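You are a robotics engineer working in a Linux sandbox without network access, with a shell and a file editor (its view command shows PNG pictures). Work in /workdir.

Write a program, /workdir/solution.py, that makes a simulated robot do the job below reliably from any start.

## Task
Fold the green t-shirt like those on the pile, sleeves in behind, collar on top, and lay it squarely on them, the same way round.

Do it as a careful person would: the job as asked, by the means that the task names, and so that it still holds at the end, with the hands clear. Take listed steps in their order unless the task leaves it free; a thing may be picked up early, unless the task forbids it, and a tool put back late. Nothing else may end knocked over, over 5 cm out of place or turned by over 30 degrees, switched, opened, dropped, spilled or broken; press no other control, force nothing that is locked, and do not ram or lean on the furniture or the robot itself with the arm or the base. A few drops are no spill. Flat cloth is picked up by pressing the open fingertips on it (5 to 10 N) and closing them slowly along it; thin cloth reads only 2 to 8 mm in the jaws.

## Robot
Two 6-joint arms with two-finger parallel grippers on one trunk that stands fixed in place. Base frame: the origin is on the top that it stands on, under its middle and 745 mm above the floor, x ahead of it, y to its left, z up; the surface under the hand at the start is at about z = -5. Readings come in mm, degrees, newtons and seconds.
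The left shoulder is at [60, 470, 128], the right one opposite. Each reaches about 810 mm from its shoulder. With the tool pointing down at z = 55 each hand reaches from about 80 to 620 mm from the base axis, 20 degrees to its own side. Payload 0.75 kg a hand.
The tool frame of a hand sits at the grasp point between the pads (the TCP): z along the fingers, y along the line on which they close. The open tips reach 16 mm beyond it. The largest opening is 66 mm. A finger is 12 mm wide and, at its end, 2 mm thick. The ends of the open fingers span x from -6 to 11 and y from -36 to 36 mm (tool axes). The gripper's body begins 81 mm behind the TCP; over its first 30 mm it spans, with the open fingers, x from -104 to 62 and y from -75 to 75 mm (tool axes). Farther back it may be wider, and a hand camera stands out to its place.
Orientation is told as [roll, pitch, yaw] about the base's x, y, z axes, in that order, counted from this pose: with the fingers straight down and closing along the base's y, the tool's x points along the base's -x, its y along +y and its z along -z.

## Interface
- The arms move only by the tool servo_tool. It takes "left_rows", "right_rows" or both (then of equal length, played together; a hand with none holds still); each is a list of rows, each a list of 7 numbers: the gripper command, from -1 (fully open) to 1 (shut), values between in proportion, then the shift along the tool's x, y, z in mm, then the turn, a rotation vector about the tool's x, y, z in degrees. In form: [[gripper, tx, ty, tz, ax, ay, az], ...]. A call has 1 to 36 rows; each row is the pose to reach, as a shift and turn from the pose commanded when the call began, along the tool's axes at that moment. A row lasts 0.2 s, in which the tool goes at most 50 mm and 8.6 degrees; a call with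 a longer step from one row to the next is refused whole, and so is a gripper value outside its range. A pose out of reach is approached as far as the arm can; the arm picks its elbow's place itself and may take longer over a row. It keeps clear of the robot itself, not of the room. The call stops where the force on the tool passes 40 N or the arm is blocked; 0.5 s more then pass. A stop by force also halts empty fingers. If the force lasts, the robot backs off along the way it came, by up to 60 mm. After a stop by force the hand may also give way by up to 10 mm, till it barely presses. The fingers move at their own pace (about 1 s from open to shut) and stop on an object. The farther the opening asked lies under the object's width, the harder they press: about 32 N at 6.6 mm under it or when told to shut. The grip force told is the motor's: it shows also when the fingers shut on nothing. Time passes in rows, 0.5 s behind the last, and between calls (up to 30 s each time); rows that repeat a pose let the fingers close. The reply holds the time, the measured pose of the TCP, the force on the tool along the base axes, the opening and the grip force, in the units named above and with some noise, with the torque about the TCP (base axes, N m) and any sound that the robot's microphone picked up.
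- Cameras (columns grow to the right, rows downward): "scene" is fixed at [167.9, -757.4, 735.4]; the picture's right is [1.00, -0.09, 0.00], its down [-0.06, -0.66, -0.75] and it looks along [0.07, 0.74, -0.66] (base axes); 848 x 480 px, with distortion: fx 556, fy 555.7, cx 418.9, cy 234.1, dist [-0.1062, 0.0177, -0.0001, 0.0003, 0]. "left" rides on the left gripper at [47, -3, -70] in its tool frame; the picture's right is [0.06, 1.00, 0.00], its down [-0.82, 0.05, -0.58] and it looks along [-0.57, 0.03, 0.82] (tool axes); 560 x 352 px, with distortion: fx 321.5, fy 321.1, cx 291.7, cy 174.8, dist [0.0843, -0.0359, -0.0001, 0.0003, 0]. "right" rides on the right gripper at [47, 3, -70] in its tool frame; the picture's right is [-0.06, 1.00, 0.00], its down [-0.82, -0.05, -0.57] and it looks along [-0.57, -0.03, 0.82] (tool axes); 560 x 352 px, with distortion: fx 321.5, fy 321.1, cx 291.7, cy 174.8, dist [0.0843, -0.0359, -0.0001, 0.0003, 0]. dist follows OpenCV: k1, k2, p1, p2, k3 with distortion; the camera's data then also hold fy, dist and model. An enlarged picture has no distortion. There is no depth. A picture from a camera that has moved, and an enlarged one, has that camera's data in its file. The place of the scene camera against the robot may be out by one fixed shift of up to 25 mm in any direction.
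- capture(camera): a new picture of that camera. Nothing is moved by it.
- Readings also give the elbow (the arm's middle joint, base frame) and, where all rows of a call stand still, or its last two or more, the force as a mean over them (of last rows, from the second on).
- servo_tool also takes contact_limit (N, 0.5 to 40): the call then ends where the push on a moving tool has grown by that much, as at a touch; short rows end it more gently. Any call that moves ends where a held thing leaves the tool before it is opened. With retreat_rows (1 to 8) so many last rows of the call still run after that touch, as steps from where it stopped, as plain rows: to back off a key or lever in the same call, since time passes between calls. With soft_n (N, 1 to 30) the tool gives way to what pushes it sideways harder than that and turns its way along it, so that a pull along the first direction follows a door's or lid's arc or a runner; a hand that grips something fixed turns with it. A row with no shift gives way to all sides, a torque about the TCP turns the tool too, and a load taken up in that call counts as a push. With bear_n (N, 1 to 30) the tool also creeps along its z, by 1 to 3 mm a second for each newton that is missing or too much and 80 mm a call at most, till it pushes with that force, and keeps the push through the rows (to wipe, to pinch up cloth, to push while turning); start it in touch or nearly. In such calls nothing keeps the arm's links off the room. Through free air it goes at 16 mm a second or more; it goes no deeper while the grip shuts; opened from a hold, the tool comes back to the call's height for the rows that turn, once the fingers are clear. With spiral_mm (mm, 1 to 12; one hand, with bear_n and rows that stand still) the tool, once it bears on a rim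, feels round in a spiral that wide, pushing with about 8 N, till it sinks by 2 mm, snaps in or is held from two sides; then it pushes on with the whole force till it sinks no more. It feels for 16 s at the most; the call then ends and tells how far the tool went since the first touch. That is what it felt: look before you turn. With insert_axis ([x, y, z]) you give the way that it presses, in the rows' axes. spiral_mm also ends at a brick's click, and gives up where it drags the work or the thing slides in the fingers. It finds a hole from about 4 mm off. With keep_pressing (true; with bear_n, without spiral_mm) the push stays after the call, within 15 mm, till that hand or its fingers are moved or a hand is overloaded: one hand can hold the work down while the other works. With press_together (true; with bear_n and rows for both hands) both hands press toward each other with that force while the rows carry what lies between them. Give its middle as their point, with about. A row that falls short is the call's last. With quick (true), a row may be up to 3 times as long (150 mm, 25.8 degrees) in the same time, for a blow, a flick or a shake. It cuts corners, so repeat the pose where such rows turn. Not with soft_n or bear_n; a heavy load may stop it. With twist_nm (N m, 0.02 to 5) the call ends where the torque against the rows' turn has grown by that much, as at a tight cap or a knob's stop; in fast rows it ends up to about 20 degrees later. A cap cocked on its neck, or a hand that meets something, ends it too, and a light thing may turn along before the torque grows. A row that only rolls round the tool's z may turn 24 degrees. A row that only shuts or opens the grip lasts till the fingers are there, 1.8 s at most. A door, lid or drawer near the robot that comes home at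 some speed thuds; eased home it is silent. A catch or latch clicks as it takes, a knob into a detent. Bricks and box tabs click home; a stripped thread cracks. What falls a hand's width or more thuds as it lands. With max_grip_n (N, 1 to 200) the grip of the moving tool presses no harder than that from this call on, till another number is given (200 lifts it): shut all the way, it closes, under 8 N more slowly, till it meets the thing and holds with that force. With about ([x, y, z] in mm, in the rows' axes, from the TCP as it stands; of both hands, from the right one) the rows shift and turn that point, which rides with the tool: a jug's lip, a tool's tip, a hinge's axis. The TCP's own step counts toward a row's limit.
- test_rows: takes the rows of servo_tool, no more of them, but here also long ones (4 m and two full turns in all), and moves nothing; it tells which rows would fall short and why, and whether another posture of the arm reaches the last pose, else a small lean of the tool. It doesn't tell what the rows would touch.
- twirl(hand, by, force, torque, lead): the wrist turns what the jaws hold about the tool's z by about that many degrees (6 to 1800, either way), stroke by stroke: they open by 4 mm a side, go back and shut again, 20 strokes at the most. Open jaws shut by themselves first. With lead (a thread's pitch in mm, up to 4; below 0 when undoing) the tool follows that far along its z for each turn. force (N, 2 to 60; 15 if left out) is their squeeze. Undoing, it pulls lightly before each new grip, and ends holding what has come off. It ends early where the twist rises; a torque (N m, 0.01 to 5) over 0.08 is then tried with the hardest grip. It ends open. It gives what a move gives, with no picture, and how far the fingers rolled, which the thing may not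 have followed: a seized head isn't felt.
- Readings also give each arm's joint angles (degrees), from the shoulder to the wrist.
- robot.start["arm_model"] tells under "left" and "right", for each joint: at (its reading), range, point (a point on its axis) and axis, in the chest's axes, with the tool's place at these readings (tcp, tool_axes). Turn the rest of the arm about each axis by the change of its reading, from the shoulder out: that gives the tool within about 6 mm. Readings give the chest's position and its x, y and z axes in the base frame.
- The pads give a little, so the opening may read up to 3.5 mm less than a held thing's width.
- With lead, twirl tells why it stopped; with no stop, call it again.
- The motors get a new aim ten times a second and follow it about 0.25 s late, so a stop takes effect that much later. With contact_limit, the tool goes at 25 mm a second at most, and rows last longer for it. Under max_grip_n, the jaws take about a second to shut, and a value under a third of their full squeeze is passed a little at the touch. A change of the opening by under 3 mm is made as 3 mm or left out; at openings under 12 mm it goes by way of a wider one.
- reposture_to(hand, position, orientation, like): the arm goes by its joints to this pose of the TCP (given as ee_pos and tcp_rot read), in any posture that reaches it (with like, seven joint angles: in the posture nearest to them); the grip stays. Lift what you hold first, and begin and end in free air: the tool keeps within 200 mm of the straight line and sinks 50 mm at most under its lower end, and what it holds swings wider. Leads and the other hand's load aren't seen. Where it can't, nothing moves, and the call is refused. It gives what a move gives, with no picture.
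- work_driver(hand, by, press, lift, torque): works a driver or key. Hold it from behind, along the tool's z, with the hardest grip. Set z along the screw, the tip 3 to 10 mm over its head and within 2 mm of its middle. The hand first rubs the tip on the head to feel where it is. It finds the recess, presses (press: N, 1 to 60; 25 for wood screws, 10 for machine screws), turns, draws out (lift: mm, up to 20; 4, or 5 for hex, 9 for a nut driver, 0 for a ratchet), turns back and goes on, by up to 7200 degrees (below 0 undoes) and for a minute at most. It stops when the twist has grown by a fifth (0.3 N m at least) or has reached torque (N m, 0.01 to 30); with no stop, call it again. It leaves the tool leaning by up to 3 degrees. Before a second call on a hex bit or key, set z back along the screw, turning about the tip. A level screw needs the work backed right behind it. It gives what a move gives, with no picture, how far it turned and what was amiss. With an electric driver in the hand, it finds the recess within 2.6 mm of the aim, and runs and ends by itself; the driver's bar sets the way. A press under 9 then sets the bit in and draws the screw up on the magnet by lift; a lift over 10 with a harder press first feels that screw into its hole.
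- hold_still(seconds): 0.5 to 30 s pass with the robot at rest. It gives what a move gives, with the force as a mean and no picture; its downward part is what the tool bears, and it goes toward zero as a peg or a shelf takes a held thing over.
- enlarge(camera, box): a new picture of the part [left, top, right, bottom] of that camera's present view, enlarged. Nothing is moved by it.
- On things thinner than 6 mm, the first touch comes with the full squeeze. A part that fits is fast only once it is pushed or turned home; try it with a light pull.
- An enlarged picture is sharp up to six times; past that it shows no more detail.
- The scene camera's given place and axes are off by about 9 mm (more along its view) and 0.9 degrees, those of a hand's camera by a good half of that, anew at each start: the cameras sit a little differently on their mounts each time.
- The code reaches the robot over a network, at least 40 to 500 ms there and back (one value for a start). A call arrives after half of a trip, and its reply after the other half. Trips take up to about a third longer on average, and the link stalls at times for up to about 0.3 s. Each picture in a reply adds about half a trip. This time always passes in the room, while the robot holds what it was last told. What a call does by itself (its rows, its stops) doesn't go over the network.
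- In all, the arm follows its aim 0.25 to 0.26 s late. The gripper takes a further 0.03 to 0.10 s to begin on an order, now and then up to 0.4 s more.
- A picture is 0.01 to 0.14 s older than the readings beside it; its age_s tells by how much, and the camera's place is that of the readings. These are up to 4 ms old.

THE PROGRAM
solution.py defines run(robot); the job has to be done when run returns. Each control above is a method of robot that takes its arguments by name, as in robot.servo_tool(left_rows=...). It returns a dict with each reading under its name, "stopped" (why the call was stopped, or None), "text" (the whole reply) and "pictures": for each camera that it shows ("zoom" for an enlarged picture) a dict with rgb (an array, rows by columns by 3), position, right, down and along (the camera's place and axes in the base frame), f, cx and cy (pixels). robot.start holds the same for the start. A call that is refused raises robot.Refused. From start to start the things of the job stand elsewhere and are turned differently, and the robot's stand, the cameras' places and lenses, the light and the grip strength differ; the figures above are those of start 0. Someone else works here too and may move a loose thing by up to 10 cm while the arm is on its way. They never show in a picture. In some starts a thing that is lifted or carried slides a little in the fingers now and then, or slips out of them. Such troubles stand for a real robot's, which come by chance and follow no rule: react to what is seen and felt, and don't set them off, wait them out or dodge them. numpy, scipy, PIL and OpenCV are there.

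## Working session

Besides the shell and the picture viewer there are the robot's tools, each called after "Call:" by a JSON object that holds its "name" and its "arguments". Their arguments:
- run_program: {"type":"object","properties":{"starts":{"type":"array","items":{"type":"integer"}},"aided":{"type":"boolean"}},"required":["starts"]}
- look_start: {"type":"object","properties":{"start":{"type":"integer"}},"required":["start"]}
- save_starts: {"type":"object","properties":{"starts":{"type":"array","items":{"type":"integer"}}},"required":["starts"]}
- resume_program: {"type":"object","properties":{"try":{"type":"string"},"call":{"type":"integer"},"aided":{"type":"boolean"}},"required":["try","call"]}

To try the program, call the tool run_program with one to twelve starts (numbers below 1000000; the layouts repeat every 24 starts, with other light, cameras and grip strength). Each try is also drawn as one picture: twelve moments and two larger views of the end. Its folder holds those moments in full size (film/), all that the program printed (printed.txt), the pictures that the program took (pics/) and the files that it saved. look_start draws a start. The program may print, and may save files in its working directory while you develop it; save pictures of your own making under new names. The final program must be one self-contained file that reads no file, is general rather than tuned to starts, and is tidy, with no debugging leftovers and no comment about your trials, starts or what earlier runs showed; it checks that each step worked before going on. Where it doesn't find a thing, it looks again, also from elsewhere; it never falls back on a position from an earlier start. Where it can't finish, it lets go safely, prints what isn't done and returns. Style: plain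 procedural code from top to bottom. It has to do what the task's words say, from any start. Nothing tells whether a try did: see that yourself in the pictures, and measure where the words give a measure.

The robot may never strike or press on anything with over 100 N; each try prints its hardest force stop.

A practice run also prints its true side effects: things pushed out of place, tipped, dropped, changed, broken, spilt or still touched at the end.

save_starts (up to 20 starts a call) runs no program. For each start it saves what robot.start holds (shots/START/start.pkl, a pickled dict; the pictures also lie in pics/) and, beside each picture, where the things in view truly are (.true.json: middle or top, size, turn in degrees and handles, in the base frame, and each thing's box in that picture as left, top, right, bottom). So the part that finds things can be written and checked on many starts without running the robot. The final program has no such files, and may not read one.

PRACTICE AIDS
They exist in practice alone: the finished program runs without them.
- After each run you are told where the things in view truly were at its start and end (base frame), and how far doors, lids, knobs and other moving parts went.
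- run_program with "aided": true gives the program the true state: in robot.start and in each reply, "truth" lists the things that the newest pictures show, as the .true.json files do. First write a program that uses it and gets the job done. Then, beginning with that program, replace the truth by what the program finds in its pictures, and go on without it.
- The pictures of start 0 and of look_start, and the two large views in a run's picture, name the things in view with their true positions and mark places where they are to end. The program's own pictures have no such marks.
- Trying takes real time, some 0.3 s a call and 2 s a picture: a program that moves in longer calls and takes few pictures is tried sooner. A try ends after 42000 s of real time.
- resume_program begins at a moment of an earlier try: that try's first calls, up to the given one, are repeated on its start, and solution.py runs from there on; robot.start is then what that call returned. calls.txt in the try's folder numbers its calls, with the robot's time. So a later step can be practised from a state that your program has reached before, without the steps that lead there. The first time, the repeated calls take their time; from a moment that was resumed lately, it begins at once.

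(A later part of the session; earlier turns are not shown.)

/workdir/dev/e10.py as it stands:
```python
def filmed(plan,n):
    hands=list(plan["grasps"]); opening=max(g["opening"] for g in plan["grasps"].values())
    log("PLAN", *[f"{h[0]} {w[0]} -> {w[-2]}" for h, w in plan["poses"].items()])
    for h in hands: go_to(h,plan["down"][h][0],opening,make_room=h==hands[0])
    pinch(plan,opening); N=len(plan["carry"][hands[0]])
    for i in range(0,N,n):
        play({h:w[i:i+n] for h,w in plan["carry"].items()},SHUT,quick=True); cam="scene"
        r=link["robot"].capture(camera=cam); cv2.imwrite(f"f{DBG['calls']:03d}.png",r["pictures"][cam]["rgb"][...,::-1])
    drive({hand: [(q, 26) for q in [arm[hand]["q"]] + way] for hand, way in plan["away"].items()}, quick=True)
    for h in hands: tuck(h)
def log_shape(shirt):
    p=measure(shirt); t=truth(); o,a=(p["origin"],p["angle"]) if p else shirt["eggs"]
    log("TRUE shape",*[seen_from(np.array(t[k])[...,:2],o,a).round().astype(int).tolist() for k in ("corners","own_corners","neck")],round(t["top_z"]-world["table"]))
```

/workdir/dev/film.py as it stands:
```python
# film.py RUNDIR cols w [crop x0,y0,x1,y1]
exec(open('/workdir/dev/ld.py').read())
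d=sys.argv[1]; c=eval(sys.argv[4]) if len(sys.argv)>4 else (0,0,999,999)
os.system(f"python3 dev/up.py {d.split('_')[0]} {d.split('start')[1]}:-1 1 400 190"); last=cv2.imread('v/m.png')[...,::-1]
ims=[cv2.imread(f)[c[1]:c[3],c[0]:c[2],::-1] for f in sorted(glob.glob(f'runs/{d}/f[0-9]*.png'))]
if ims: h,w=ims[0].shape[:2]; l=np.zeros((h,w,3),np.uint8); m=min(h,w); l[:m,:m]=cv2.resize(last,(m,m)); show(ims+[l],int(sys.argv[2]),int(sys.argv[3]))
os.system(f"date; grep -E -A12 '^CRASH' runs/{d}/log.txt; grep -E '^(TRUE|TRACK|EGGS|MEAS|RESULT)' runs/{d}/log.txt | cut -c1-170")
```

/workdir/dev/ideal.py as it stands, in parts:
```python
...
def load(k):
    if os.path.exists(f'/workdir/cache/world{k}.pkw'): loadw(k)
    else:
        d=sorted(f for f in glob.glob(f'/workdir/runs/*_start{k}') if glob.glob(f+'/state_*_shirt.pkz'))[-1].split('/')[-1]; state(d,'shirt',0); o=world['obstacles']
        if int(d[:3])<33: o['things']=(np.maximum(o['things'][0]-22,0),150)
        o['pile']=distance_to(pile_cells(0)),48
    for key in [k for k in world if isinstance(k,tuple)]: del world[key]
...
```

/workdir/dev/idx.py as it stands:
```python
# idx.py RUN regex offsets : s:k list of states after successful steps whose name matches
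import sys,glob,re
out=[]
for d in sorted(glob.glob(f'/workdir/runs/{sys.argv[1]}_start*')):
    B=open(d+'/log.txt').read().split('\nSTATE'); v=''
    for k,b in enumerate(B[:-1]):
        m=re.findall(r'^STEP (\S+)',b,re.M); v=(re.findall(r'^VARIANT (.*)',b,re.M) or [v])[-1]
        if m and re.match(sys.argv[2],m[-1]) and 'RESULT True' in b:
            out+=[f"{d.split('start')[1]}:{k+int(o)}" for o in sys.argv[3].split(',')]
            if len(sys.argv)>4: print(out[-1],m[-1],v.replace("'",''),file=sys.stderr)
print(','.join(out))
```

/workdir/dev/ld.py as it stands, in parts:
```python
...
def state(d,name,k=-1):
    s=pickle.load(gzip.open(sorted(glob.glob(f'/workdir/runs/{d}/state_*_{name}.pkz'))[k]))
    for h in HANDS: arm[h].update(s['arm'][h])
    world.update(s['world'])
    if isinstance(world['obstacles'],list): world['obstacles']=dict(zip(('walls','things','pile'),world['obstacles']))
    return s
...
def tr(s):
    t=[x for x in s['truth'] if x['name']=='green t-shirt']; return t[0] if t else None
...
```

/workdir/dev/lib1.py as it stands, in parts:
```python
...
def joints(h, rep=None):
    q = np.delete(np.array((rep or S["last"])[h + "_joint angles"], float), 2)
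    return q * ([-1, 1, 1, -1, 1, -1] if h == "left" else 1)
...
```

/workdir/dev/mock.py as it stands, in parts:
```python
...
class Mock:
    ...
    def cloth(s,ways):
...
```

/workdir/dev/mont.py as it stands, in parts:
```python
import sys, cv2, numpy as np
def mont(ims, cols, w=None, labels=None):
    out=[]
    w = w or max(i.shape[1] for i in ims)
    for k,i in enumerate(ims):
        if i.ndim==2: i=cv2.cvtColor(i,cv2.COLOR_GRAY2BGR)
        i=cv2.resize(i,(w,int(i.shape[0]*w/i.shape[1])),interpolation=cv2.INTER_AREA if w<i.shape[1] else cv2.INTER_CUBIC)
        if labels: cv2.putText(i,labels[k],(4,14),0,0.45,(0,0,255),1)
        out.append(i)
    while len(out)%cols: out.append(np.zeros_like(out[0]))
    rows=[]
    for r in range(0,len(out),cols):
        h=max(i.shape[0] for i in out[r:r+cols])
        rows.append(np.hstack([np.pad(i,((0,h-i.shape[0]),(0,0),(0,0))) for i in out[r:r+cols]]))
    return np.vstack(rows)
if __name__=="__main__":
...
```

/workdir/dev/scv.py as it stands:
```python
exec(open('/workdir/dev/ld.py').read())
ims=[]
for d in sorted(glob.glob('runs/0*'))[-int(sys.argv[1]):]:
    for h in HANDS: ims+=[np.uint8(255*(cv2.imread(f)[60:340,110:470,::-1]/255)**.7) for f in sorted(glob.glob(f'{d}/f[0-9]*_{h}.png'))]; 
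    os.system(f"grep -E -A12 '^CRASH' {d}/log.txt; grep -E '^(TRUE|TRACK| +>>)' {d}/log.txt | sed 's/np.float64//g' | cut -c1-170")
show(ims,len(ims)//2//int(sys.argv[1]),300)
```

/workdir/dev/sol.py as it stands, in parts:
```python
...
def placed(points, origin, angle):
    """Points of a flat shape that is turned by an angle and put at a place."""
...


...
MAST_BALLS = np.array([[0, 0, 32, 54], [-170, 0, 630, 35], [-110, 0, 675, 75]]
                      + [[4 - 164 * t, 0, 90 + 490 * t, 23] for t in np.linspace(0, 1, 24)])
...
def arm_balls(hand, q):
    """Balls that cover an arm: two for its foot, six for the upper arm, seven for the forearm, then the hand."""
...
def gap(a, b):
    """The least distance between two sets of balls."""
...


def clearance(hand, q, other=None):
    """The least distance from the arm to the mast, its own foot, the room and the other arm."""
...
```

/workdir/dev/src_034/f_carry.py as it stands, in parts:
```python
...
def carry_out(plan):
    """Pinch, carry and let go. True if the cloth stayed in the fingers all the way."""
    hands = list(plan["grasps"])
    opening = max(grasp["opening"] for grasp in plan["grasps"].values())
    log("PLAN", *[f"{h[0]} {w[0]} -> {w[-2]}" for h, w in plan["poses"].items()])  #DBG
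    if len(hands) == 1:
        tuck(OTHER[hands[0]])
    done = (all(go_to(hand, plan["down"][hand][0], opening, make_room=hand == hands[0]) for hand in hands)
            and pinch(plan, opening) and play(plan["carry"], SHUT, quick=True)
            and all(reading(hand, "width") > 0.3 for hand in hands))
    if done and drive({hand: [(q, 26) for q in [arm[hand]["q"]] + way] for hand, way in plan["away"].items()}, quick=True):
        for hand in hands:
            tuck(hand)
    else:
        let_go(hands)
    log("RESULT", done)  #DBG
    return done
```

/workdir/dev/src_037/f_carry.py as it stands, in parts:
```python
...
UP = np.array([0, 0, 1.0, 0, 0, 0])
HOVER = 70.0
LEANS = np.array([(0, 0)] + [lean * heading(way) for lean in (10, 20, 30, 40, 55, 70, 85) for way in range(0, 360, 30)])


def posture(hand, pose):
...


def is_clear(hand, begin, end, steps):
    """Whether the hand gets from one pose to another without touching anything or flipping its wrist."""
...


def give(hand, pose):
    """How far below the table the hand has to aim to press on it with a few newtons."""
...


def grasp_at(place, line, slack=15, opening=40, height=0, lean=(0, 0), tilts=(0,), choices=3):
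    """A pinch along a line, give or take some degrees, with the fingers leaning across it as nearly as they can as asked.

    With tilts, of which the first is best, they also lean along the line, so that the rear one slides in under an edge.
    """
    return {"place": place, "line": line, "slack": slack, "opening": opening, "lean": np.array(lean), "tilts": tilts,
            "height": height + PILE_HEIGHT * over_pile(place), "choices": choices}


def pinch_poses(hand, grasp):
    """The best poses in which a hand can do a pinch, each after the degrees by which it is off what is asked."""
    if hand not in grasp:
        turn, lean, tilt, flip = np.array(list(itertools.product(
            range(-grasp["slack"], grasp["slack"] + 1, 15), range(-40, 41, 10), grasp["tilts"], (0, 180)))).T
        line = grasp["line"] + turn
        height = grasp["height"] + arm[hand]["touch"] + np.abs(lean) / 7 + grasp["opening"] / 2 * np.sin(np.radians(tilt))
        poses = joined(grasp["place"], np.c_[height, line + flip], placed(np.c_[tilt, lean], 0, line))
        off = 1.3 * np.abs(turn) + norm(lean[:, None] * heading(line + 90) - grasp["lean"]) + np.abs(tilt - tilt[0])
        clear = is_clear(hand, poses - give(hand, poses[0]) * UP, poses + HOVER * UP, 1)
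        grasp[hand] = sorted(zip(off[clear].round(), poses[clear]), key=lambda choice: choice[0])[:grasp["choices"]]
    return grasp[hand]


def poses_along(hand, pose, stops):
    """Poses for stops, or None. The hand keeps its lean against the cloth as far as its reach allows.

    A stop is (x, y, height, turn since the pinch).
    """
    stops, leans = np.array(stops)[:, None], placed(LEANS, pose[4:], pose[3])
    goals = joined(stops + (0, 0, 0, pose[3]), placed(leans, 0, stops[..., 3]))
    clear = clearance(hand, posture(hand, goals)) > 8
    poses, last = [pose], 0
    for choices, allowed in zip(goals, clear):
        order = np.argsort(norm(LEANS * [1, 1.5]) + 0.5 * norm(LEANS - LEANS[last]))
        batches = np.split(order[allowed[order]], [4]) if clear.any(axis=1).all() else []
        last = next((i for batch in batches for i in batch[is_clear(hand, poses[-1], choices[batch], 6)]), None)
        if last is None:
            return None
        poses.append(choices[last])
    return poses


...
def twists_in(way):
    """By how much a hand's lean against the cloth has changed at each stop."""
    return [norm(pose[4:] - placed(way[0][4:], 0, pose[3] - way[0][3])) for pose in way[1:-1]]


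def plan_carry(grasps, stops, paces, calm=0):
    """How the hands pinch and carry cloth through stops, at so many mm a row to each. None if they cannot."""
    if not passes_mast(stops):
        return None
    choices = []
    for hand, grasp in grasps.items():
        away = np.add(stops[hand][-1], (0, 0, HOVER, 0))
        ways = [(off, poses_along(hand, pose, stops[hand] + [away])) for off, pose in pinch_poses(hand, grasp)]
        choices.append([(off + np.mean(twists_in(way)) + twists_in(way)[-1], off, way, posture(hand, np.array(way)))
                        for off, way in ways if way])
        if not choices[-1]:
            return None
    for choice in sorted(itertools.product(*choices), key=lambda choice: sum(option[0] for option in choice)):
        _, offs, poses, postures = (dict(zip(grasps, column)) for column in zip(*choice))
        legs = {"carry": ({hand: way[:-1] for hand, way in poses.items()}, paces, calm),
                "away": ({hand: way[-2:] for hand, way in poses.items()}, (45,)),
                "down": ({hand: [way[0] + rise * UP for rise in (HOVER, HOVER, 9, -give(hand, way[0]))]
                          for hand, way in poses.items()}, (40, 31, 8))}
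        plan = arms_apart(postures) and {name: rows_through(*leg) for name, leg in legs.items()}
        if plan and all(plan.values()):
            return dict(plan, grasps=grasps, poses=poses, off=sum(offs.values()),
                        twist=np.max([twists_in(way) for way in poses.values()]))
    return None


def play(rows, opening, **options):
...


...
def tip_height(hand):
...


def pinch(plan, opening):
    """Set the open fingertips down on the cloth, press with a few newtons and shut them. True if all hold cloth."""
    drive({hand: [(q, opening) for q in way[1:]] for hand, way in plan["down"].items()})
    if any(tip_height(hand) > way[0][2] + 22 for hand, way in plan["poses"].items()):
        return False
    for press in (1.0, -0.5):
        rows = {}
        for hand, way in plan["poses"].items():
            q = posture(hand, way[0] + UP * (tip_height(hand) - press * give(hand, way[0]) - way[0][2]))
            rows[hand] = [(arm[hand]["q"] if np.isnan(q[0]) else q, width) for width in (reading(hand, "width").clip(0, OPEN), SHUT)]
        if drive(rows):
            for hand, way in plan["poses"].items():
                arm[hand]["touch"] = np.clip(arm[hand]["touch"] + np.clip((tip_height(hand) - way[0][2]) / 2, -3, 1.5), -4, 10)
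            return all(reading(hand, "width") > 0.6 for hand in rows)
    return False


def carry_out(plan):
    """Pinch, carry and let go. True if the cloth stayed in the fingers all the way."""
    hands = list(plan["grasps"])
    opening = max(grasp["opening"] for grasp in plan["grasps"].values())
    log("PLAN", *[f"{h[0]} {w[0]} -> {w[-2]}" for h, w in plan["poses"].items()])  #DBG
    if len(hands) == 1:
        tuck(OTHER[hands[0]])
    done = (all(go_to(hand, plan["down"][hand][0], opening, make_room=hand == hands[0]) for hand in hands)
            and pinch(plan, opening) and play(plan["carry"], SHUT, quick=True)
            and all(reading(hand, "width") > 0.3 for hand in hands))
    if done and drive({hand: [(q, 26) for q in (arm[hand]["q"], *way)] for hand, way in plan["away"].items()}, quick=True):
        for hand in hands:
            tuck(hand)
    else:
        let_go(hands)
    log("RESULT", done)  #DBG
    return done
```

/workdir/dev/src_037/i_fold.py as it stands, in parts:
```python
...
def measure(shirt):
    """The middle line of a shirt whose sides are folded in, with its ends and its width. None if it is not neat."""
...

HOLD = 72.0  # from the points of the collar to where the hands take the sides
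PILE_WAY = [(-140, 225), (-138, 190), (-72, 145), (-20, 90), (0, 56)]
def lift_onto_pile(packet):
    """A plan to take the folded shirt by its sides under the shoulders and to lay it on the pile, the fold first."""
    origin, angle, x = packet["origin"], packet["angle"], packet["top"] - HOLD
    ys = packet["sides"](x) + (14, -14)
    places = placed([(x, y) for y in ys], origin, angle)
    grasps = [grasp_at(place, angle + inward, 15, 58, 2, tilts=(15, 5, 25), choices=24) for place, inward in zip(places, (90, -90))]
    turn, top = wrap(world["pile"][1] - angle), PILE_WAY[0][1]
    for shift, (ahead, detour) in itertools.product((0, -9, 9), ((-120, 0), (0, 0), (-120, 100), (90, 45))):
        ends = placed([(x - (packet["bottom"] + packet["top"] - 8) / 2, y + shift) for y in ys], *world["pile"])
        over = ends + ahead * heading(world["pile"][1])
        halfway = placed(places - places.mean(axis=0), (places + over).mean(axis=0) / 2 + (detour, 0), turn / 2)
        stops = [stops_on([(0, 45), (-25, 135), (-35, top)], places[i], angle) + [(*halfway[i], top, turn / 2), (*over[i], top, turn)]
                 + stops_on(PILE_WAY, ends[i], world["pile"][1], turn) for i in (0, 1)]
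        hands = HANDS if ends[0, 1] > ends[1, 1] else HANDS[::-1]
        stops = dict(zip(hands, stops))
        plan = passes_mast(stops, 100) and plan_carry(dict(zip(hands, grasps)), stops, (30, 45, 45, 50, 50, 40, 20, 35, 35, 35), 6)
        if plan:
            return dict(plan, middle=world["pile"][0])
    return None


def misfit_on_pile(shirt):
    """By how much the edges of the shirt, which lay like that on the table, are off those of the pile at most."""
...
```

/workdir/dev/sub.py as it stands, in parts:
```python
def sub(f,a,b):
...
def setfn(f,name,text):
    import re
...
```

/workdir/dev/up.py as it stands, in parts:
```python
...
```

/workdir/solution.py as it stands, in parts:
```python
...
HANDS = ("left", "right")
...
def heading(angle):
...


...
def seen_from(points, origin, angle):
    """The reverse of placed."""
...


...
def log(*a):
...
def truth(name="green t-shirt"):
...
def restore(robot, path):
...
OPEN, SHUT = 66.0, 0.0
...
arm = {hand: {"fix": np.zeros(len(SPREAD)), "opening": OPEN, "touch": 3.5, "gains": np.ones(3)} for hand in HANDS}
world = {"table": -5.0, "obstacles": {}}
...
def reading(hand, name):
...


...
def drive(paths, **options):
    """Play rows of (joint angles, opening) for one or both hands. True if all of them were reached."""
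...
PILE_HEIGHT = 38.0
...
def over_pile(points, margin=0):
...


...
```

View /workdir/v/m.png

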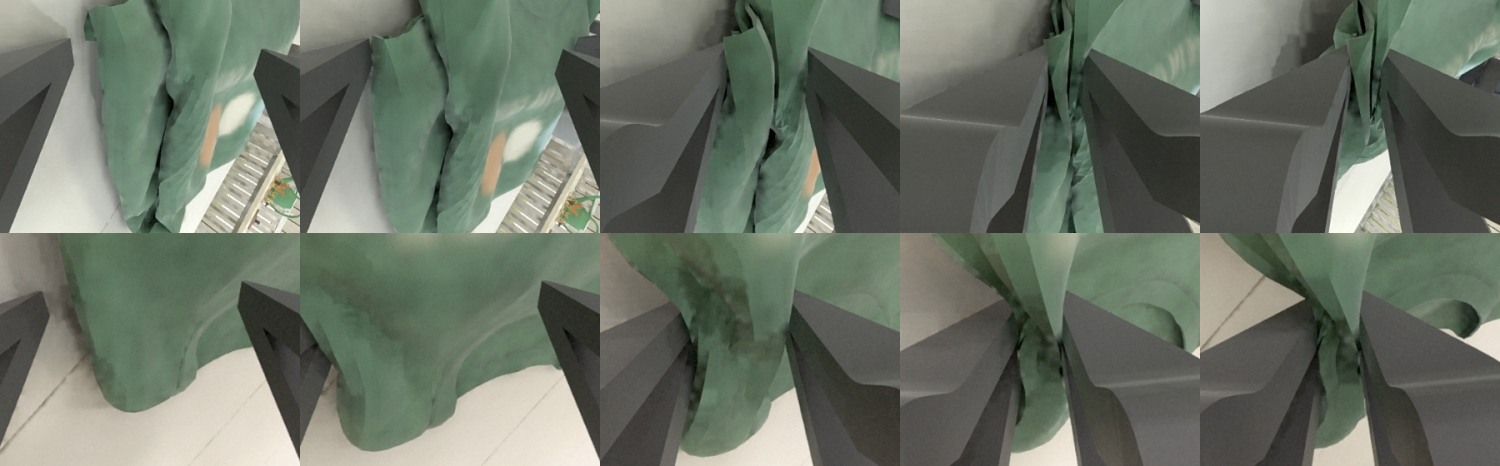

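```bash
cd /workdir; export OMP_NUM_THREADS=1; cat dev/sub.py; python3 - <<'E'
exec(open('dev/sub.py').read())
f='src/f_carry.py'
setfn(f,'grasp_at','''def grasp_at(place, line, slack=15, opening=40, height=0, lean=(0, 0), choices=3):
    """A pinch along a line, give or take some degrees, with the fingers leaning across it as nearly as they can as asked."""
    return {"place": place, "line": line, "slack": slack, "opening": opening, "lean": np.array(lean), "choices": choices,
            "height": height + PILE_HEIGHT * over_pile(place), "tilts": (0,), "slide": 0}


def scoop_at(place, inward):
    """A pinch through all layers near an edge. The fingers tilt, and the lower one slides in under the cloth."""
    return dict(grasp_at(place, inward, opening=OPEN, choices=24), tilts=(45, 35, 25), slide=SCOOP + 10)


def parted(pose, grasp, opening, back=0):
    """The pose in which open fingers, if they are tilted, have their lower tip so far back from where they shut."""
    tilt = pose[4:] @ heading(grasp["line"])
    ahead, rise = opening / 2 * heading(tilt) * bool(grasp["slide"])
    return pose + rise * UP + np.r_[(ahead - back) * heading(grasp["line"]), 0, 0, 0, 0]
''')
sub(f,'HOVER = 70.0\n','HOVER = 70.0\nSCOOP = 30.0  # how far a finger slides in under an edge\n')
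sub(f,' + grasp["opening"] / 2 * np.sin(np.radians(tilt))\n',' + tilt / 25\n')
sub(f,'''        clear = is_clear(hand, poses - give(hand, poses[0]) * UP, poses + HOVER * UP, 1)
''','''        begins = np.array([parted(pose, grasp, grasp["opening"], grasp["slide"]) for pose in poses])
        clear = is_clear(hand, poses - give(hand, poses[0]) * UP, begins, 1) & is_clear(hand, begins, begins + HOVER * UP, 1)
''')
sub(f,'''        away = np.add(stops[hand][-1], (0, 0, HOVER, 0))
''','''        away = stops[hand][-1] + np.r_[-1.5 * grasp["slide"] * heading(grasp["line"] + stops[hand][-1][3]), HOVER - grasp["slide"] / 2, 0]
''')
sub(f,'''                "down": ({hand: [way[0] + rise * UP for rise in (HOVER, HOVER, 9, -give(hand, way[0]))]
                          for hand, way in poses.items()}, (40, 31, 8))}
''','''                "down": ({hand: way_down(hand, way[0], grasps[hand]) for hand, way in poses.items()}, (40, 31, 8, 10))}
''')
sub(f,'def plan_carry(','''def way_down(hand, pose, grasp):
    """The poses by which the open fingers get to a pinch."""
    begin, end = (parted(pose, grasp, grasp["opening"], back) for back in (grasp["slide"], 0))
    return [begin + rise * UP for rise in (HOVER, HOVER, 9, -give(hand, pose))] + [end - give(hand, pose) * UP]


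def plan_carry(''')
setfn(f,'pinch','''def pinch(plan, opening):
    """Set the open fingertips down on the cloth, press with a few newtons and shut them. True if all hold cloth."""
    drive({hand: [(q, opening) for q in way[1:]] for hand, way in plan["down"].items()})
    for press in (1.0, -0.5):
        rows = {}
        for hand, grasp in plan["grasps"].items():
            pose, width = plan["poses"][hand][0], reading(hand, "width").clip(0, OPEN)
            too_high = tip_height(hand) - parted(pose, grasp, width)[2]
            if too_high > 22:
                return False
            widths = [*np.linspace(width, SHUT, 7), SHUT] if grasp["slide"] else [width, SHUT]
            way = [posture(hand, parted(pose, grasp, width) + UP * (too_high - press * give(hand, pose))) for width in widths]
            rows[hand] = [(arm[hand]["q"] if np.isnan(q[0]) else q, width) for q, width in zip(way, widths)]
        if drive(rows, quick=True):
            for hand, way in plan["poses"].items():
                arm[hand]["touch"] = np.clip(arm[hand]["touch"] + np.clip((tip_height(hand) - way[0][2]) / 2, -3, 1.5), -4, 10)
            return all(reading(hand, "width") > 0.6 for hand in rows)
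    return False
''')
f='src/i_fold.py'
sub(f,'(14, -14)','(SCOOP, -SCOOP)')
sub(f,'grasp_at(place, angle + inward, 15, 58, 2, tilts=(15, 5, 25), choices=24)','scoop_at(place, angle + inward)')
sub(f,'HOLD = 72.0','HOLD = 80.0')
E
sed -i 's/for q in \[arm\[hand\]\["q"\]\] + way\]/for q in (arm[hand]["q"], *way)]/' dev/e10.py
cat > dev/e.py <<'E'
def mkplan(s): return lift_onto_pile(measure(s["shirt"]))
@guarded
def run(robot):
    s=restore(robot,"/workdir/runs/037_start33/state_204_shirt.pkz")
    filmed(mkplan(s),5); log("TRUE own",seen_from(np.array(truth()["own_corners"])[:,:2],*world["pile"]).round().tolist()); log("TRUE misfit",misfit_on_pile(s["shirt"]))
E
cat > dev/sc.sh <<'E'
#!/bin/bash
# sc.sh 'extra statements' : builds the resume experiment dev/e.py and plans it offline
cd /workdir; (cat dev/e10.py dev/e.py; echo "$1") > /tmp/e.py; dev/build.sh /tmp/e.py
OMP_NUM_THREADS=1 python3 -c "
exec(open('solution.py').read())
import gzip,re; s=pickle.load(gzip.open(re.findall(r'\"(/work.*?)\"',open('dev/e.py').read())[0])); world.update(s['world']); [arm[h].update(s['arm'][h]) for h in HANDS]; p=mkplan(s); print(p['twist'],p['off'],len(p['carry']['left'])); [print(h,w[0],w[-2],w[-1]) for h,w in p['poses'].items()]"
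E
dev/sc.sh
```

```text
def sub(f,a,b):
    f='/workdir/'+f; s=open(f).read(); assert s.count(a)==1,(f,a,s.count(a)); open(f,'w').write(s.replace(a,b))
def setfn(f,name,text):
    import re
    f='/workdir/'+f; s=open(f).read(); m=re.search(r'^def '+name+r'\(.*?(?=^\S|\Z)',s,re.S|re.M); assert m,(f,name)
    open(f,'w').write(s[:m.start()]+(text.strip('\n')+'\n\n\n' if text.strip() else '')+s[m.end():])
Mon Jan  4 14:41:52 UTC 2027
MEASURE -72 162 offset [11.8 24.5] [185. 192. 197. 199. 201. 203. 206. 208. 212. 211. 207. 185.]
8.881784197001252e-15 20.0 30
right [178.9  40.1   4.   59.7  17.6  30.2] [ 211.2 -278.7   56.    92.7   -1.6   35. ] [ 214.  -338.6  106.    92.7   -1.6   35. ]
left [254.7 170.2   1.6  59.7 -17.6 -30.2] [ 204.2 -128.3   56.    92.7    1.6  -35. ] [201.4 -68.3 106.   92.7   1.6 -35. ]
```

Call:
{"name": "resume_program", "arguments": {"try": "037_start33", "call": 204, "aided": true}}

```text
start 33: the program ran to its end; ended at 449 s after 32 calls; force stops 1, the hardest at 43 N; side effects: none; picture: runs/039_start33/film.png
truly, at the start (base frame, mm): green t-shirt middle [99.0, 229.0, 19.0], its own corners (two of the hem, then the upper outer ends) [[44.0, 222.0, 0.0], [104.0, 234.0, -1.0], [112.0, 161.0, -1.0], [90.0, 352.0, -1.0]], the middle of its top edge [153.0, 250.0, -1.0], 22% lying open; washing basket middle [524.0, -251.0, 63.0], turned -80.0 degrees; folded green t-shirt middle [165.0, -208.0, 29.0], turned -88.0 degrees; folded green t-shirt middle [165.0, -220.0, 8.0], turned -91.0 degrees; porch cactus middle [473.0, 769.0, 78.0], turned -84.0 degrees
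truly, at the end (base frame, mm): green t-shirt middle [155.0, -198.0, 52.0], its own corners (two of the hem, then the upper outer ends) [[231.0, -73.0, 4.0], [209.0, -283.0, 42.0], [177.0, -187.0, 55.0], [213.0, -226.0, 41.0]], the middle of its top edge [275.0, -191.0, 41.0], 31% lying open; folded green t-shirt middle [165.0, -208.0, 29.0], turned -88.0 degrees; folded green t-shirt middle [165.0, -220.0, 8.0], turned -91.0 degrees; washing basket middle [524.0, -251.0, 63.0], turned -80.0 degrees
```

```bash
cd /workdir; python3 dev/film.py 039_start33 4 420 250,60,650,360; grep -E 'CHECK|pinch|>>' runs/039_start33/log.txt | cut -c1-150
```

```text
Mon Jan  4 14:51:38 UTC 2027
MEASURE -72 162 offset [11.8 24.5] [185. 192. 197. 199. 201. 203. 206. 208. 212. 211. 207. 185.]
TRUE own [[70.0, 132.0], [38.0, -77.0], [11.0, 21.0], [45.0, -20.0]]
TRUE corners [[99.0, -84.0], [71.0, 133.0], [-110.0, 98.0], [-97.0, -88.0]] neck [111.  13.] top 44.0 pile [165.0, -208.0, 29.0] -88.0
TRUE misfit 38.24418333969177
  #207 pinch t=413.5 r [177.9  47.4  32. ] err [0. 0. 0.] F [2.0, 7.5, 0.2] w 65.3 g 0.0 real 24
  #207 pinch t=413.5 l [268.  184.2  29.5] err [0. 0. 0.] F [0.7, -1.3, -0.4] w 65.7 g 0.1 real 24
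   >> ['stopped in row 9 (left hand): the force on the tool passed its limit at 43 N (the readings are from after the stop); the commanded pose is now
  #208 pinch t=415.7 r [176.4  30.9   8.9] err [ 5.3  2.6 12.4] F [4.3, 11.2, 0.4] w 6.9 g 7.2 real 51
  #208 pinch t=415.7 l [261.5 176.8   7.5] err [ -1.9 -11.7   8.6] F [-2.8, -7.0, 8.6] w 8.6 g 22.0 real 51
CHECK [  7.9  38.2  -3.8 -11.5] [ 1.4 13.1  1.5  3. ] [-38.9   6. ] 0
```

View /workdir/v/m.png

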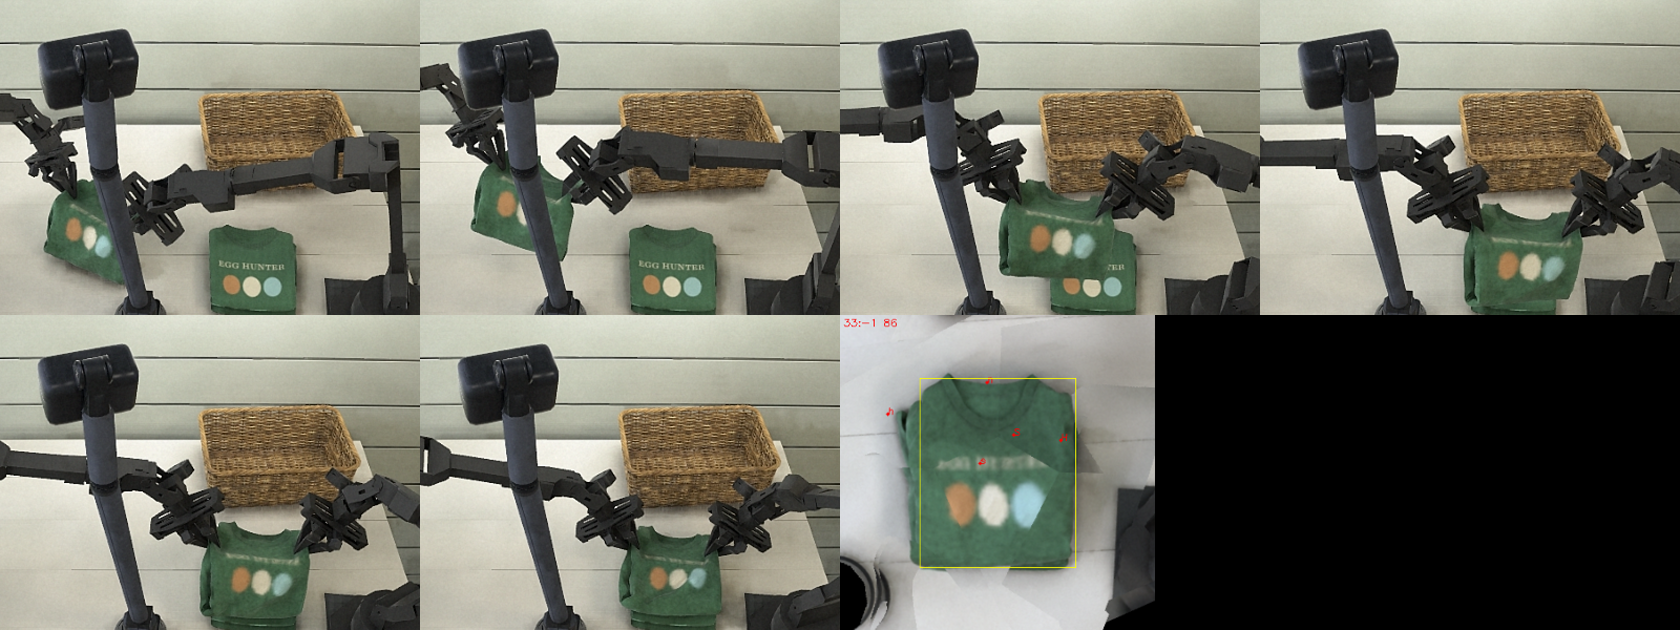

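```bash
cd /workdir; export OMP_NUM_THREADS=1; python3 - <<'E'
exec(open('/workdir/dev/ld.py').read())
s=state('039_start33','shirt',-1); print(tr(s)); print([x for x in s['truth'] if x['name'].startswith('folded')][0])
E
for d in runs/037_start*; do grep MEASURE $d/log.txt | sed -E "s/MEASURE/${d#*start}/; s/offset//; s/\.[0-9]?//g; s/ +/ /g" | awk -F'[][]' '{split($4,w," "); printf "%s[%s] %s %s %s %s %s | ", $1,$2,w[1],w[4],w[7],w[10],w[12]}'; echo; done
```

```text
{'name': 'green t-shirt', 'centre': [155.0, -198.0, 52.0], 'corners': [[267.0, -288.0, 43.0], [231.0, -73.0, 4.0], [52.0, -114.0, 47.0], [71.0, -299.0, 62.0]], 'top_z': 83.0, 'own_corners': [[231.0, -73.0, 4.0], [209.0, -283.0, 42.0], [177.0, -187.0, 55.0], [213.0, -226.0, 41.0]], 'lies_open': 0.31, 'neck': [275.0, -191.0, 41.0]}
{'name': 'folded green t-shirt', 'centre': [165.0, -208.0, 29.0], 'size': [189.0, 229.0, 21.0], 'yaw': -88.0, 'tilt': 0, 'foot_top_z': [18.0, 39.0]}
26 -261 171 [ 8 12] 187 184 179 174 176 | 26 -60 162 [1 2] 181 183 194 207 201 | 26 -195 160 [-37 5] 119 199 325 466 263 | 26 -267 167 [5 4] 165 163 163 162 162 | 26 -63 155 [5 6] 163 168 185 190 184 | 
27 -268 156 [ 7 17] 183 168 158 156 148 | 27 -69 167 [5 2] 168 174 176 197 181 | 27 -130 175 [-25 32] 163 253 420 456 384 | 
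28 -261 164 [4 3 ] 184 175 170 170 171 | 28 -67 160 [10 9] 182 195 207 206 201 | 28 -241 146 [ 6 83] 161 195 273 194 98 | 28 -179 77 [ -16 -117] 147 225 372 198 0 | 28 -268 166 [-4 -8] 180 175 172 168 169 | 28 -62 159 [-6 -7] 175 175 181 193 188 | 
29 -263 163 [ 7 15] 188 184 177 176 175 | 29 -68 156 [-0 5] 180 182 195 192 188 | 29 -277 160 [-2 7] 158 153 142 135 133 | 29 -229 145 [-1 51] 149 199 175 114 80 | 29 -168 133 [14 94] 122 163 184 152 101 | 
31 -264 145 [14 54] 215 219 198 127 63 | 31 -272 151 [ 14 -11] 176 176 171 174 169 | 31 -86 148 [11 -4] 166 178 186 191 177 | 31 -102 106 [ 19 -123 ] 231 316 414 282 0 | 31 -269 163 [-13 -14] 176 169 161 160 159 | 31 -66 163 [-15 -17] 167 176 185 196 180 | 
33 -264 129 [19 89] 197 206 226 133 55 | 33 -270 163 [-3 2] 171 174 167 167 173 | 33 -72 162 [11 24] 185 199 206 211 185 | 33 -268 165 [0 5] 204 195 177 174 177 | 33 -200 170 [ 11 -39] 109 201 320 422 304 | 33 -263 178 [-9 -6] 183 190 199 207 201 | 
36 -220 160 [-32 3] 105 190 323 434 271 | 36 -146 167 [ 50 -19] 118 190 239 332 327 | 
37 -128 51 [ -14 -132] 194 316 335 75 0 | 37 -148 154 [ 34 -22 ] 113 204 449 401 270 | 37 -280 160 [-3 -4] 179 174 172 165 169 | 37 -68 162 [ -6 -11] 175 180 188 193 195 | 37 -177 155 [-13 60] 125 185 215 216 122 | 37 -269 174 [-5 4 ] 195 192 184 186 194 | 37 -56 163 [ -9 -19] 192 200 213 226 226 | 
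39 -131 159 [ 25 -25] 152 243 455 451 319 | 39 -266 167 [-4 -9] 171 172 171 172 172 | 39 -66 163 [-10 -3] 180 200 208 200 199 | 39 -158 156 [-29 40] 142 188 225 187 159 | 39 -172 161 [-25 25] 119 213 423 457 315 | 39 -262 163 [0 5] 183 178 176 176 154 | 39 -72 162 [3 4] 179 183 191 199 181 | 
42 -206 145 [ 1 85] 135 163 183 223 152 | 42 -169 165 [-63 -25] 127 185 289 378 317 | 42 -62 164 [-26 13] 225 418 483 436 336 | 42 -262 164 [-1 13] 176 172 168 175 175 | 42 -64 164 [0 1 ] 171 186 202 210 213 | 
43 -261 153 [ 6 -13 ] 161 157 162 171 173 | 43 -80 152 [19 18] 165 200 227 236 183 | 43 -269 154 [9 6 ] 180 158 153 163 167 | 43 -75 157 [-6 -9] 177 198 212 216 191 | 43 -254 139 [-1 53] 126 137 170 111 80 | 43 -233 159 [ 1 73] 127 202 204 193 140 | 
45 -187 168 [56 14] 114 191 267 381 323 | 45 -264 172 [ 3 -6] 192 180 170 180 165 | 45 -52 166 [-1 -1] 178 185 203 219 204 | 
```

```bash
cd /workdir; export OMP_NUM_THREADS=1; grep -hE -A1 '^SIDES_WAYS|^SIDE_FOLD' dev/src_033/*.py | cut -c1-150; python3 - <<'E'
exec(open('dev/sub.py').read())
f='src/f_carry.py'
sub(f,'tilts=(45, 35, 25)','tilts=(50, 40, 30)')
setfn(f,'way_down','')
sub(f,'''({hand: way_down(hand, way[0], grasps[hand]) for hand, way in poses.items()}, (40, 31, 8, 10))}
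''','''({hand: [touch_down(way[0], grasps[hand]) + rise * UP for rise in (HOVER, HOVER, 9, -give(hand, way[0]))]
                          for hand, way in poses.items()}, (40, 31, 8))}
''')
sub(f,'def pinch_poses(','''def touch_down(pose, grasp):
    return parted(pose, grasp, grasp["opening"], grasp["slide"])


def pinch_poses(''')
sub(f,'parted(pose, grasp, grasp["opening"], grasp["slide"]) for pose','touch_down(pose, grasp) for pose')
sub(f,'''    stops, leans = np.array(stops)[:, None], placed(LEANS, pose[4:], pose[3])
''','''    lean = seen_from(pose[4:], 0, pose[3]).clip((-CARRY_TILT, -90), (CARRY_TILT, 90))
    stops, leans = np.array(stops)[:, None], placed(LEANS + lean, 0, pose[3])
''')
sub(f,'SCOOP = 30.0','CARRY_TILT = 30.0\nSCOOP = 30.0')
sub(f,'placed(way[0][4:], 0, pose[3] - way[0][3])','placed(way[1][4:], 0, pose[3] - way[1][3])')
setfn(f,'pinch','''def closing(hand, pose, grasp, press):
    """The rows in which fingers that have touched down slide in, if they are to, and shut."""
    width = reading(hand, "width").clip(0, OPEN)
    pose, depth = pose + UP * (tip_height(hand) - parted(pose, grasp, width)[2]), press * give(hand, pose)
    steps = [(width, 0, depth), (SHUT, 0, depth)]
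    if grasp["slide"]:
        steps = [*np.linspace((width, grasp["slide"] * (width > 50), -2.5), (width, 0, -2.5), 5),
                 *np.linspace((width, 0, 0), (SHUT, 0, depth / 2), 7), (SHUT, 0, depth / 2)]
    rows = [(posture(hand, parted(pose, grasp, width, back) - depth * UP), width) for width, back, depth in steps]
    return [(arm[hand]["q"] if np.isnan(q[0]) else q, width) for q, width in rows]


def pinch(plan, opening):
    """Set the open fingertips down on the cloth, press with a few newtons and shut them. True if all hold cloth."""
    grasps, poses = plan["grasps"], {hand: way[0] for hand, way in plan["poses"].items()}
    play({hand: way[1:] for hand, way in plan["down"].items()}, opening)
    if any(tip_height(hand) > touch_down(pose, grasps[hand])[2] + 22 for hand, pose in poses.items()):
        return False
    for press in (1.0, -0.5):
        if drive({hand: closing(hand, pose, grasps[hand], press) for hand, pose in poses.items()}, quick=True):
            for hand, pose in poses.items():
                arm[hand]["touch"] = np.clip(arm[hand]["touch"] + np.clip((tip_height(hand) - pose[2]) / 2, -3, 1.5), -4, 10)
            return all(reading(hand, "width") > 0.6 for hand in poses)
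    return False
''')
sub(f,'-1.5 * grasp["slide"]','-OUT * grasp["slide"]'); sub(f,'SCOOP = 30.0','OUT = 0.5\nSCOOP = 30.0')
sub('dev/e10.py','    drive({hand: [(q, 26)','    log("TRUE held",seen_from(np.array(truth()["own_corners"])[:,:2],*world["pile"]).round().tolist())\n    drive({hand: [(q, 26)')
E
dev/sc.sh 'CARRY_TILT=20; HOLD=72'
```

```text
SIDE_FOLD = 74.0  # from the middle line to the pinches for a side's fold, which comes to lie a little farther out
TOP_LENGTH = 228.0  # from the points of the collar to the last fold
--
SIDES_WAYS = np.array([[(-28, 318), (-120, 220), (-169, 166), (-90, 100), (-30, 42), (0, 16)],
                       [(-66, 318), (-158, 220), (-188, 166), (-98, 100), (-32, 42), (0, 16)]])
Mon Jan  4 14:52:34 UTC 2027
MEASURE -72 162 offset [11.8 24.5] [185. 192. 197. 199. 201. 203. 206. 208. 212. 211. 207. 185.]
9.999999999999995 30.0 31
right [185.8  36.    3.8  59.7  15.1  25.9] [ 219.2 -278.3   56.    92.7   -0.9   20. ] [ 220.1 -298.3  106.    92.7   -0.9   20. ]
left [261.7 166.1   1.8  59.7 -20.2 -34.6] [ 212.2 -127.9   56.    92.7    0.9  -20. ] [ 211.3 -107.9  106.    92.7    0.9  -20. ]
```

Call:
{"name": "resume_program", "arguments": {"try": "037_start33", "call": 204, "aided": true}}

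```text
start 33: the program ran to its end; ended at 449 s after 33 calls; force stops 0; side effects: none; picture: runs/040_start33/film.png
truly, at the start (base frame, mm): green t-shirt middle [99.0, 229.0, 19.0], its own corners (two of the hem, then the upper outer ends) [[44.0, 222.0, 0.0], [104.0, 234.0, -1.0], [112.0, 161.0, -1.0], [90.0, 352.0, -1.0]], the middle of its top edge [153.0, 250.0, -1.0], 22% lying open; washing basket middle [524.0, -251.0, 63.0], turned -80.0 degrees; folded green t-shirt middle [165.0, -208.0, 29.0], turned -88.0 degrees; folded green t-shirt middle [165.0, -220.0, 8.0], turned -91.0 degrees; porch cactus middle [473.0, 769.0, 78.0], turned -84.0 degrees
truly, at the end (base frame, mm): green t-shirt middle [154.0, -211.0, 55.0], its own corners (two of the hem, then the upper outer ends) [[233.0, -109.0, 43.0], [187.0, -256.0, 42.0], [187.0, -188.0, 49.0], [213.0, -261.0, 49.0]], the middle of its top edge [269.0, -224.0, 41.0], 30% lying open; folded green t-shirt middle [165.0, -208.0, 29.0], turned -88.0 degrees; folded green t-shirt middle [165.0, -220.0, 8.0], turned -91.0 degrees; washing basket middle [524.0, -251.0, 63.0], turned -80.0 degrees
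```

```bash
cd /workdir; python3 dev/film.py 040_start33 4 320 250,60,650,360; grep -E 'CHECK|pinch|>>|#20[5-9]' runs/040_start33/log.txt | cut -c1-150
```

```text
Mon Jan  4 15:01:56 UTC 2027
MEASURE -72 162 offset [11.8 24.5] [185. 192. 197. 199. 201. 203. 206. 208. 212. 211. 207. 185.]
TRUE held [[63.0, 77.0], [20.0, -47.0], [19.0, 21.0], [44.0, -55.0]]
TRUE own [[70.0, 96.0], [18.0, -49.0], [21.0, 19.0], [43.0, -55.0]]
TRUE corners [[66.0, 103.0], [-98.0, 101.0], [-104.0, -89.0], [95.0, -102.0]] neck [103. -20.] top 48.0 pile [165.0, -208.0, 29.0] -88.0
TRUE misfit 16.258603525775584
  #205 go_to t=408.3 r [178.1  18.  101.4] err [-0.2 -1.7  3.6] F [-0.8, -6.7, -1.0] w 66.0 g 0.0 real 4
  #206 go_to t=411.3 l [276.4 186.5 102.5] err [ 0.3  0.8 -1.8] F [1.7, -0.9, 2.4] w 65.7 g 0.2 real 3
  #207 play t=412.7 r [178.1  18.   26.9] err [-1.6 -0.2  3.1] F [-1.5, -5.2, 8.1] w 66.0 g 0.0 real 7
  #207 play t=412.7 l [276.4 186.5  29.3] err [-0.1  1.   1.4] F [-0.6, 3.3, 10.0] w 65.0 g 0.1 real 7
  #208 pinch t=415.9 r [183.9  27.9  11.1] err [9.4 7.1 7.5] F [6.7, 16.2, 1.1] w 7.6 g 19.6 real 64
  #208 pinch t=415.9 l [269.  173.8   8.2] err [ -9.5 -13.4   5.5] F [-4.1, -8.9, 10.8] w 9.2 g 21.9 real 64
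  #209 play t=417.5 r [176.4  34.9  90.4] err [13.9  4.9 -0.9] F [5.2, 9.4, -4.1] w 7.3 g 18.4 real 42
  #209 play t=417.5 l [258.1 174.9  90.2] err [-11.4 -11.9  -0.2] F [-5.0, -8.4, -4.2] w 8.9 g 21.0 real 42
   >> ["left hand out of reach, approached as far as the arm can: row 1 (row 1: the arm can't take that pose from this posture; short by 0.0 mm and 6.
CHECK [14.  16.3 -7.2  5.8] [-6.1 14.9  1.7 11.3] [-35.8 -12.3] -3
```

View /workdir/v/m.png

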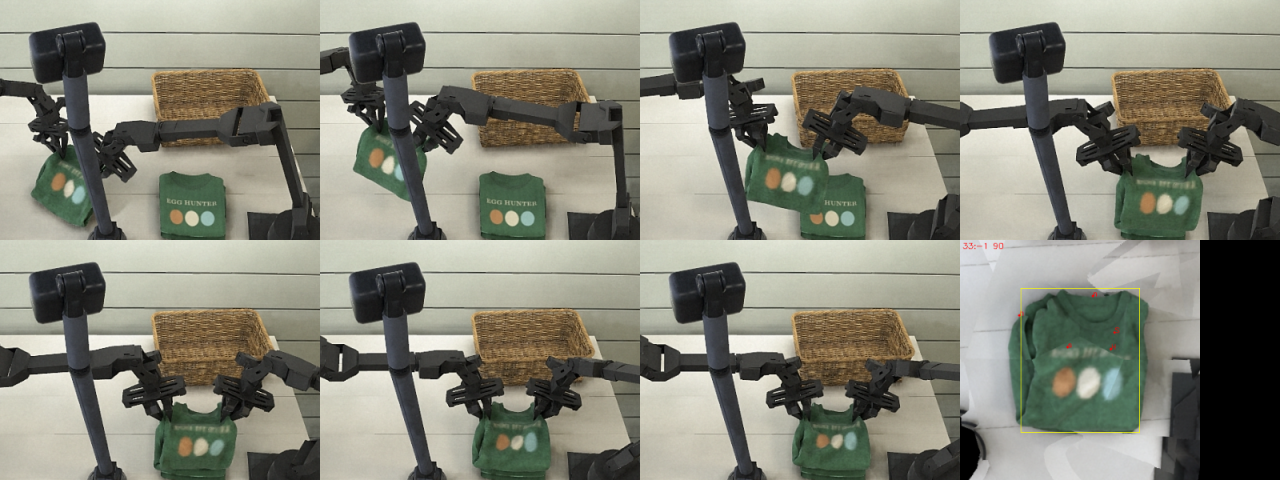

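```bash
cd /workdir; export OMP_NUM_THREADS=1; cat > dev/events.py <<'E'
# events.py RUN : odd replies with the call before and its joints
exec(open('/workdir/dev/ld.py').read())
import re
for d in sorted(glob.glob(f'runs/{sys.argv[1]}_start*')):
    L=open(d+'/log.txt').read().split('\n'); J=open(d+'/joints.txt').read().split('\n'); step=''
    for i,l in enumerate(L):
        if l.startswith('STEP'): step=l
        if l.startswith('   >>'):
            h='right' if 'right' in l else 'left'; c=[x for x in L[i-2:i] if f' {h[0]} [' in x and x.startswith('  #')][-1:] or [L[i-1]]; n=c[0].split()[0][1:]
            print(d[5:],step,l[6:210]); print(c[0][:120]); state(d[5:],'shirt',0)
            for j in J:
                if j.startswith(n+' ') and h in j: q=np.array(j.split()[3:],float)[6:]; b=arm_balls(h,q)[4:]; g=[gap(x[None],MAST_BALLS) for x in b]; print('    q',q,'clear',round(float(clearance(h,q))),'mast',round(min(g)),'ball',np.argmin(g)+4)
E
python3 dev/events.py '0[34][70]'
```

```text
037_start28 STEP stretch2 True ["right hand out of reach, approached as far as the arm can: row 18 (row 18: the arm can't take that pose from this posture; short by 18.0 mm and 5.0 degrees)"]
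  #130 go_to t=267.2 r [ 101.7 -401.2  321.7] err [0. 0. 0.] F [0.1, -1.7, 1.9] w 66.1 g 0.0 real 7
    q [ 64.6 -63.3 114.9  -2.7 103.5 143.2] clear 129 mast 387 ball 17
037_start36 STEP again True ['the right upper arm leant on something, up to 12 N']
  #307 play t=618.8 r [ 355.2 -422.4   24.1] err [-0.3  1.4 -0.2] F [-4.8, -0.8, 0.2] w 3.2 g 32.9 real 175
    q [  9.2   3.2 128.8   0.4  48.1 138.6] clear 88 mast 421 ball 19
037_start37 STEP shake True ['stopped in row 4 (right hand): the force on the tool passed its limit at 41 N (the readings are from after the stop); the commanded pose is now the measured one']
  #380 pinch t=893.9 r [ 185.6 -255.8   61. ] err [0. 0. 0.] F [-0.1, -2.5, 5.7] w 40.2 g 0.2 real 77
    q [ 57.1 -17.5 143.3   4.4  43.6 161.6] clear 23 mast 222 ball 21
037_start43 STEP shoulders True ['right hand out of reach, approached as far as the arm can: row 10 (row 10: joint 6 at its end (1 is at the shoulder); short by 21.0 mm and 2.0 degrees)']
  #255 go_to t=579.2 r [  47.1 -275.7  608.3] err [0. 0. 0.] F [0.2, 0.8, 4.3] w 65.3 g 0.1 real 3
    q [103.7 -37.8  65.8  -9.9  79.  168.6] clear 140 mast 227 ball 23
037_start45 STEP hem True ["right hand out of reach, approached as far as the arm can: row 2 (row 2: the arm would meet the robot's body; short by 17.0 mm and 0.0 degrees)"]
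  #363 pinch t=788.2 r [ 25.6 122.5  41.6] err [0. 0. 0.] F [0.6, -1.5, 1.7] w 40.1 g 0.1 real 5
    q [93.9 49.1 48.6 -1.6 72.6 10.4] clear 15 mast 15 ball 12
037_start45 STEP hem True ["right hand out of reach, approached as far as the arm can: row 1 (row 1: the arm would meet the robot's body; short by 6.0 mm and 1.0 degrees)"]
  #364 play t=789.6 r [ 25.6 122.5  41.6] err [0. 0. 0.] F [-0.4, -4.6, 0.4] w 66.0 g 0.0 real 12
    q [93.9 49.1 48.6 -1.6 72.6 10.4] clear 15 mast 15 ball 12
037_start45 STEP hem True ["right hand out of reach, approached as far as the arm can: row 1 (row 1: the arm would meet the robot's body; short by 8.0 mm and 1.0 degrees)"]
  #366 play t=790.8 r [ 25.6 122.5  41.6] err [0. 0. 0.] F [0.2, -3.9, 1.6] w 66.0 g 0.0 real 6
    q [93.9 49.1 48.6 -1.6 72.6 10.4] clear 15 mast 15 ball 12
040_start33  ["left hand out of reach, approached as far as the arm can: row 1 (row 1: the arm can't take that pose from this posture; short by 0.0 mm and 6.0 degrees)"]
  #223 filmed t=430.0 l [ 198.2 -142.3   80.9] err [0. 0. 0.] F [0.4, 0.0, 0.1] w 26.4 g 0.2 real 70
    q [-75.6  42.6  56.   -6.1  57.  -74.7] clear 67 mast 146 ball 18
```

```bash
cd /workdir; export OMP_NUM_THREADS=1; python3 - <<'E'
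exec(open('/workdir/dev/ld.py').read())
state('037_start45','shirt',0); q=np.array([93.9,49.1,48.6,-1.6,72.6,10.4]); print(arm['right']['fix'][:6],[round(float(gap(x[None],MAST_BALLS))) for x in arm_balls('right',q-arm['right']['fix'][:6])[8:15]])
E
grep -E '^(STEP|PLAN|   >>)' runs/037_start36/log.txt | grep -B1 leant | cut -c1-250; L=$(python3 dev/idx.py 037 sidesin -1,0); python3 dev/up.py 037 $L 10 185 270
```

```text
[-1.6 -0.3 -0.   3.5  2.1 -0.6] [145, 107, 75, 34, 2, 8, 44]
PLAN l [251.   26.7   1.3  56.    0.    0. ] -> [163.2 -19.6  12.   76.    0.    0. ] r [ 295.9 -416.2   -0.1  300.3    0.     0. ] -> [ 356.8 -420.4   12.   320.3    0.     0. ]
   >> ['the right upper arm leant on something, up to 12 N']
```

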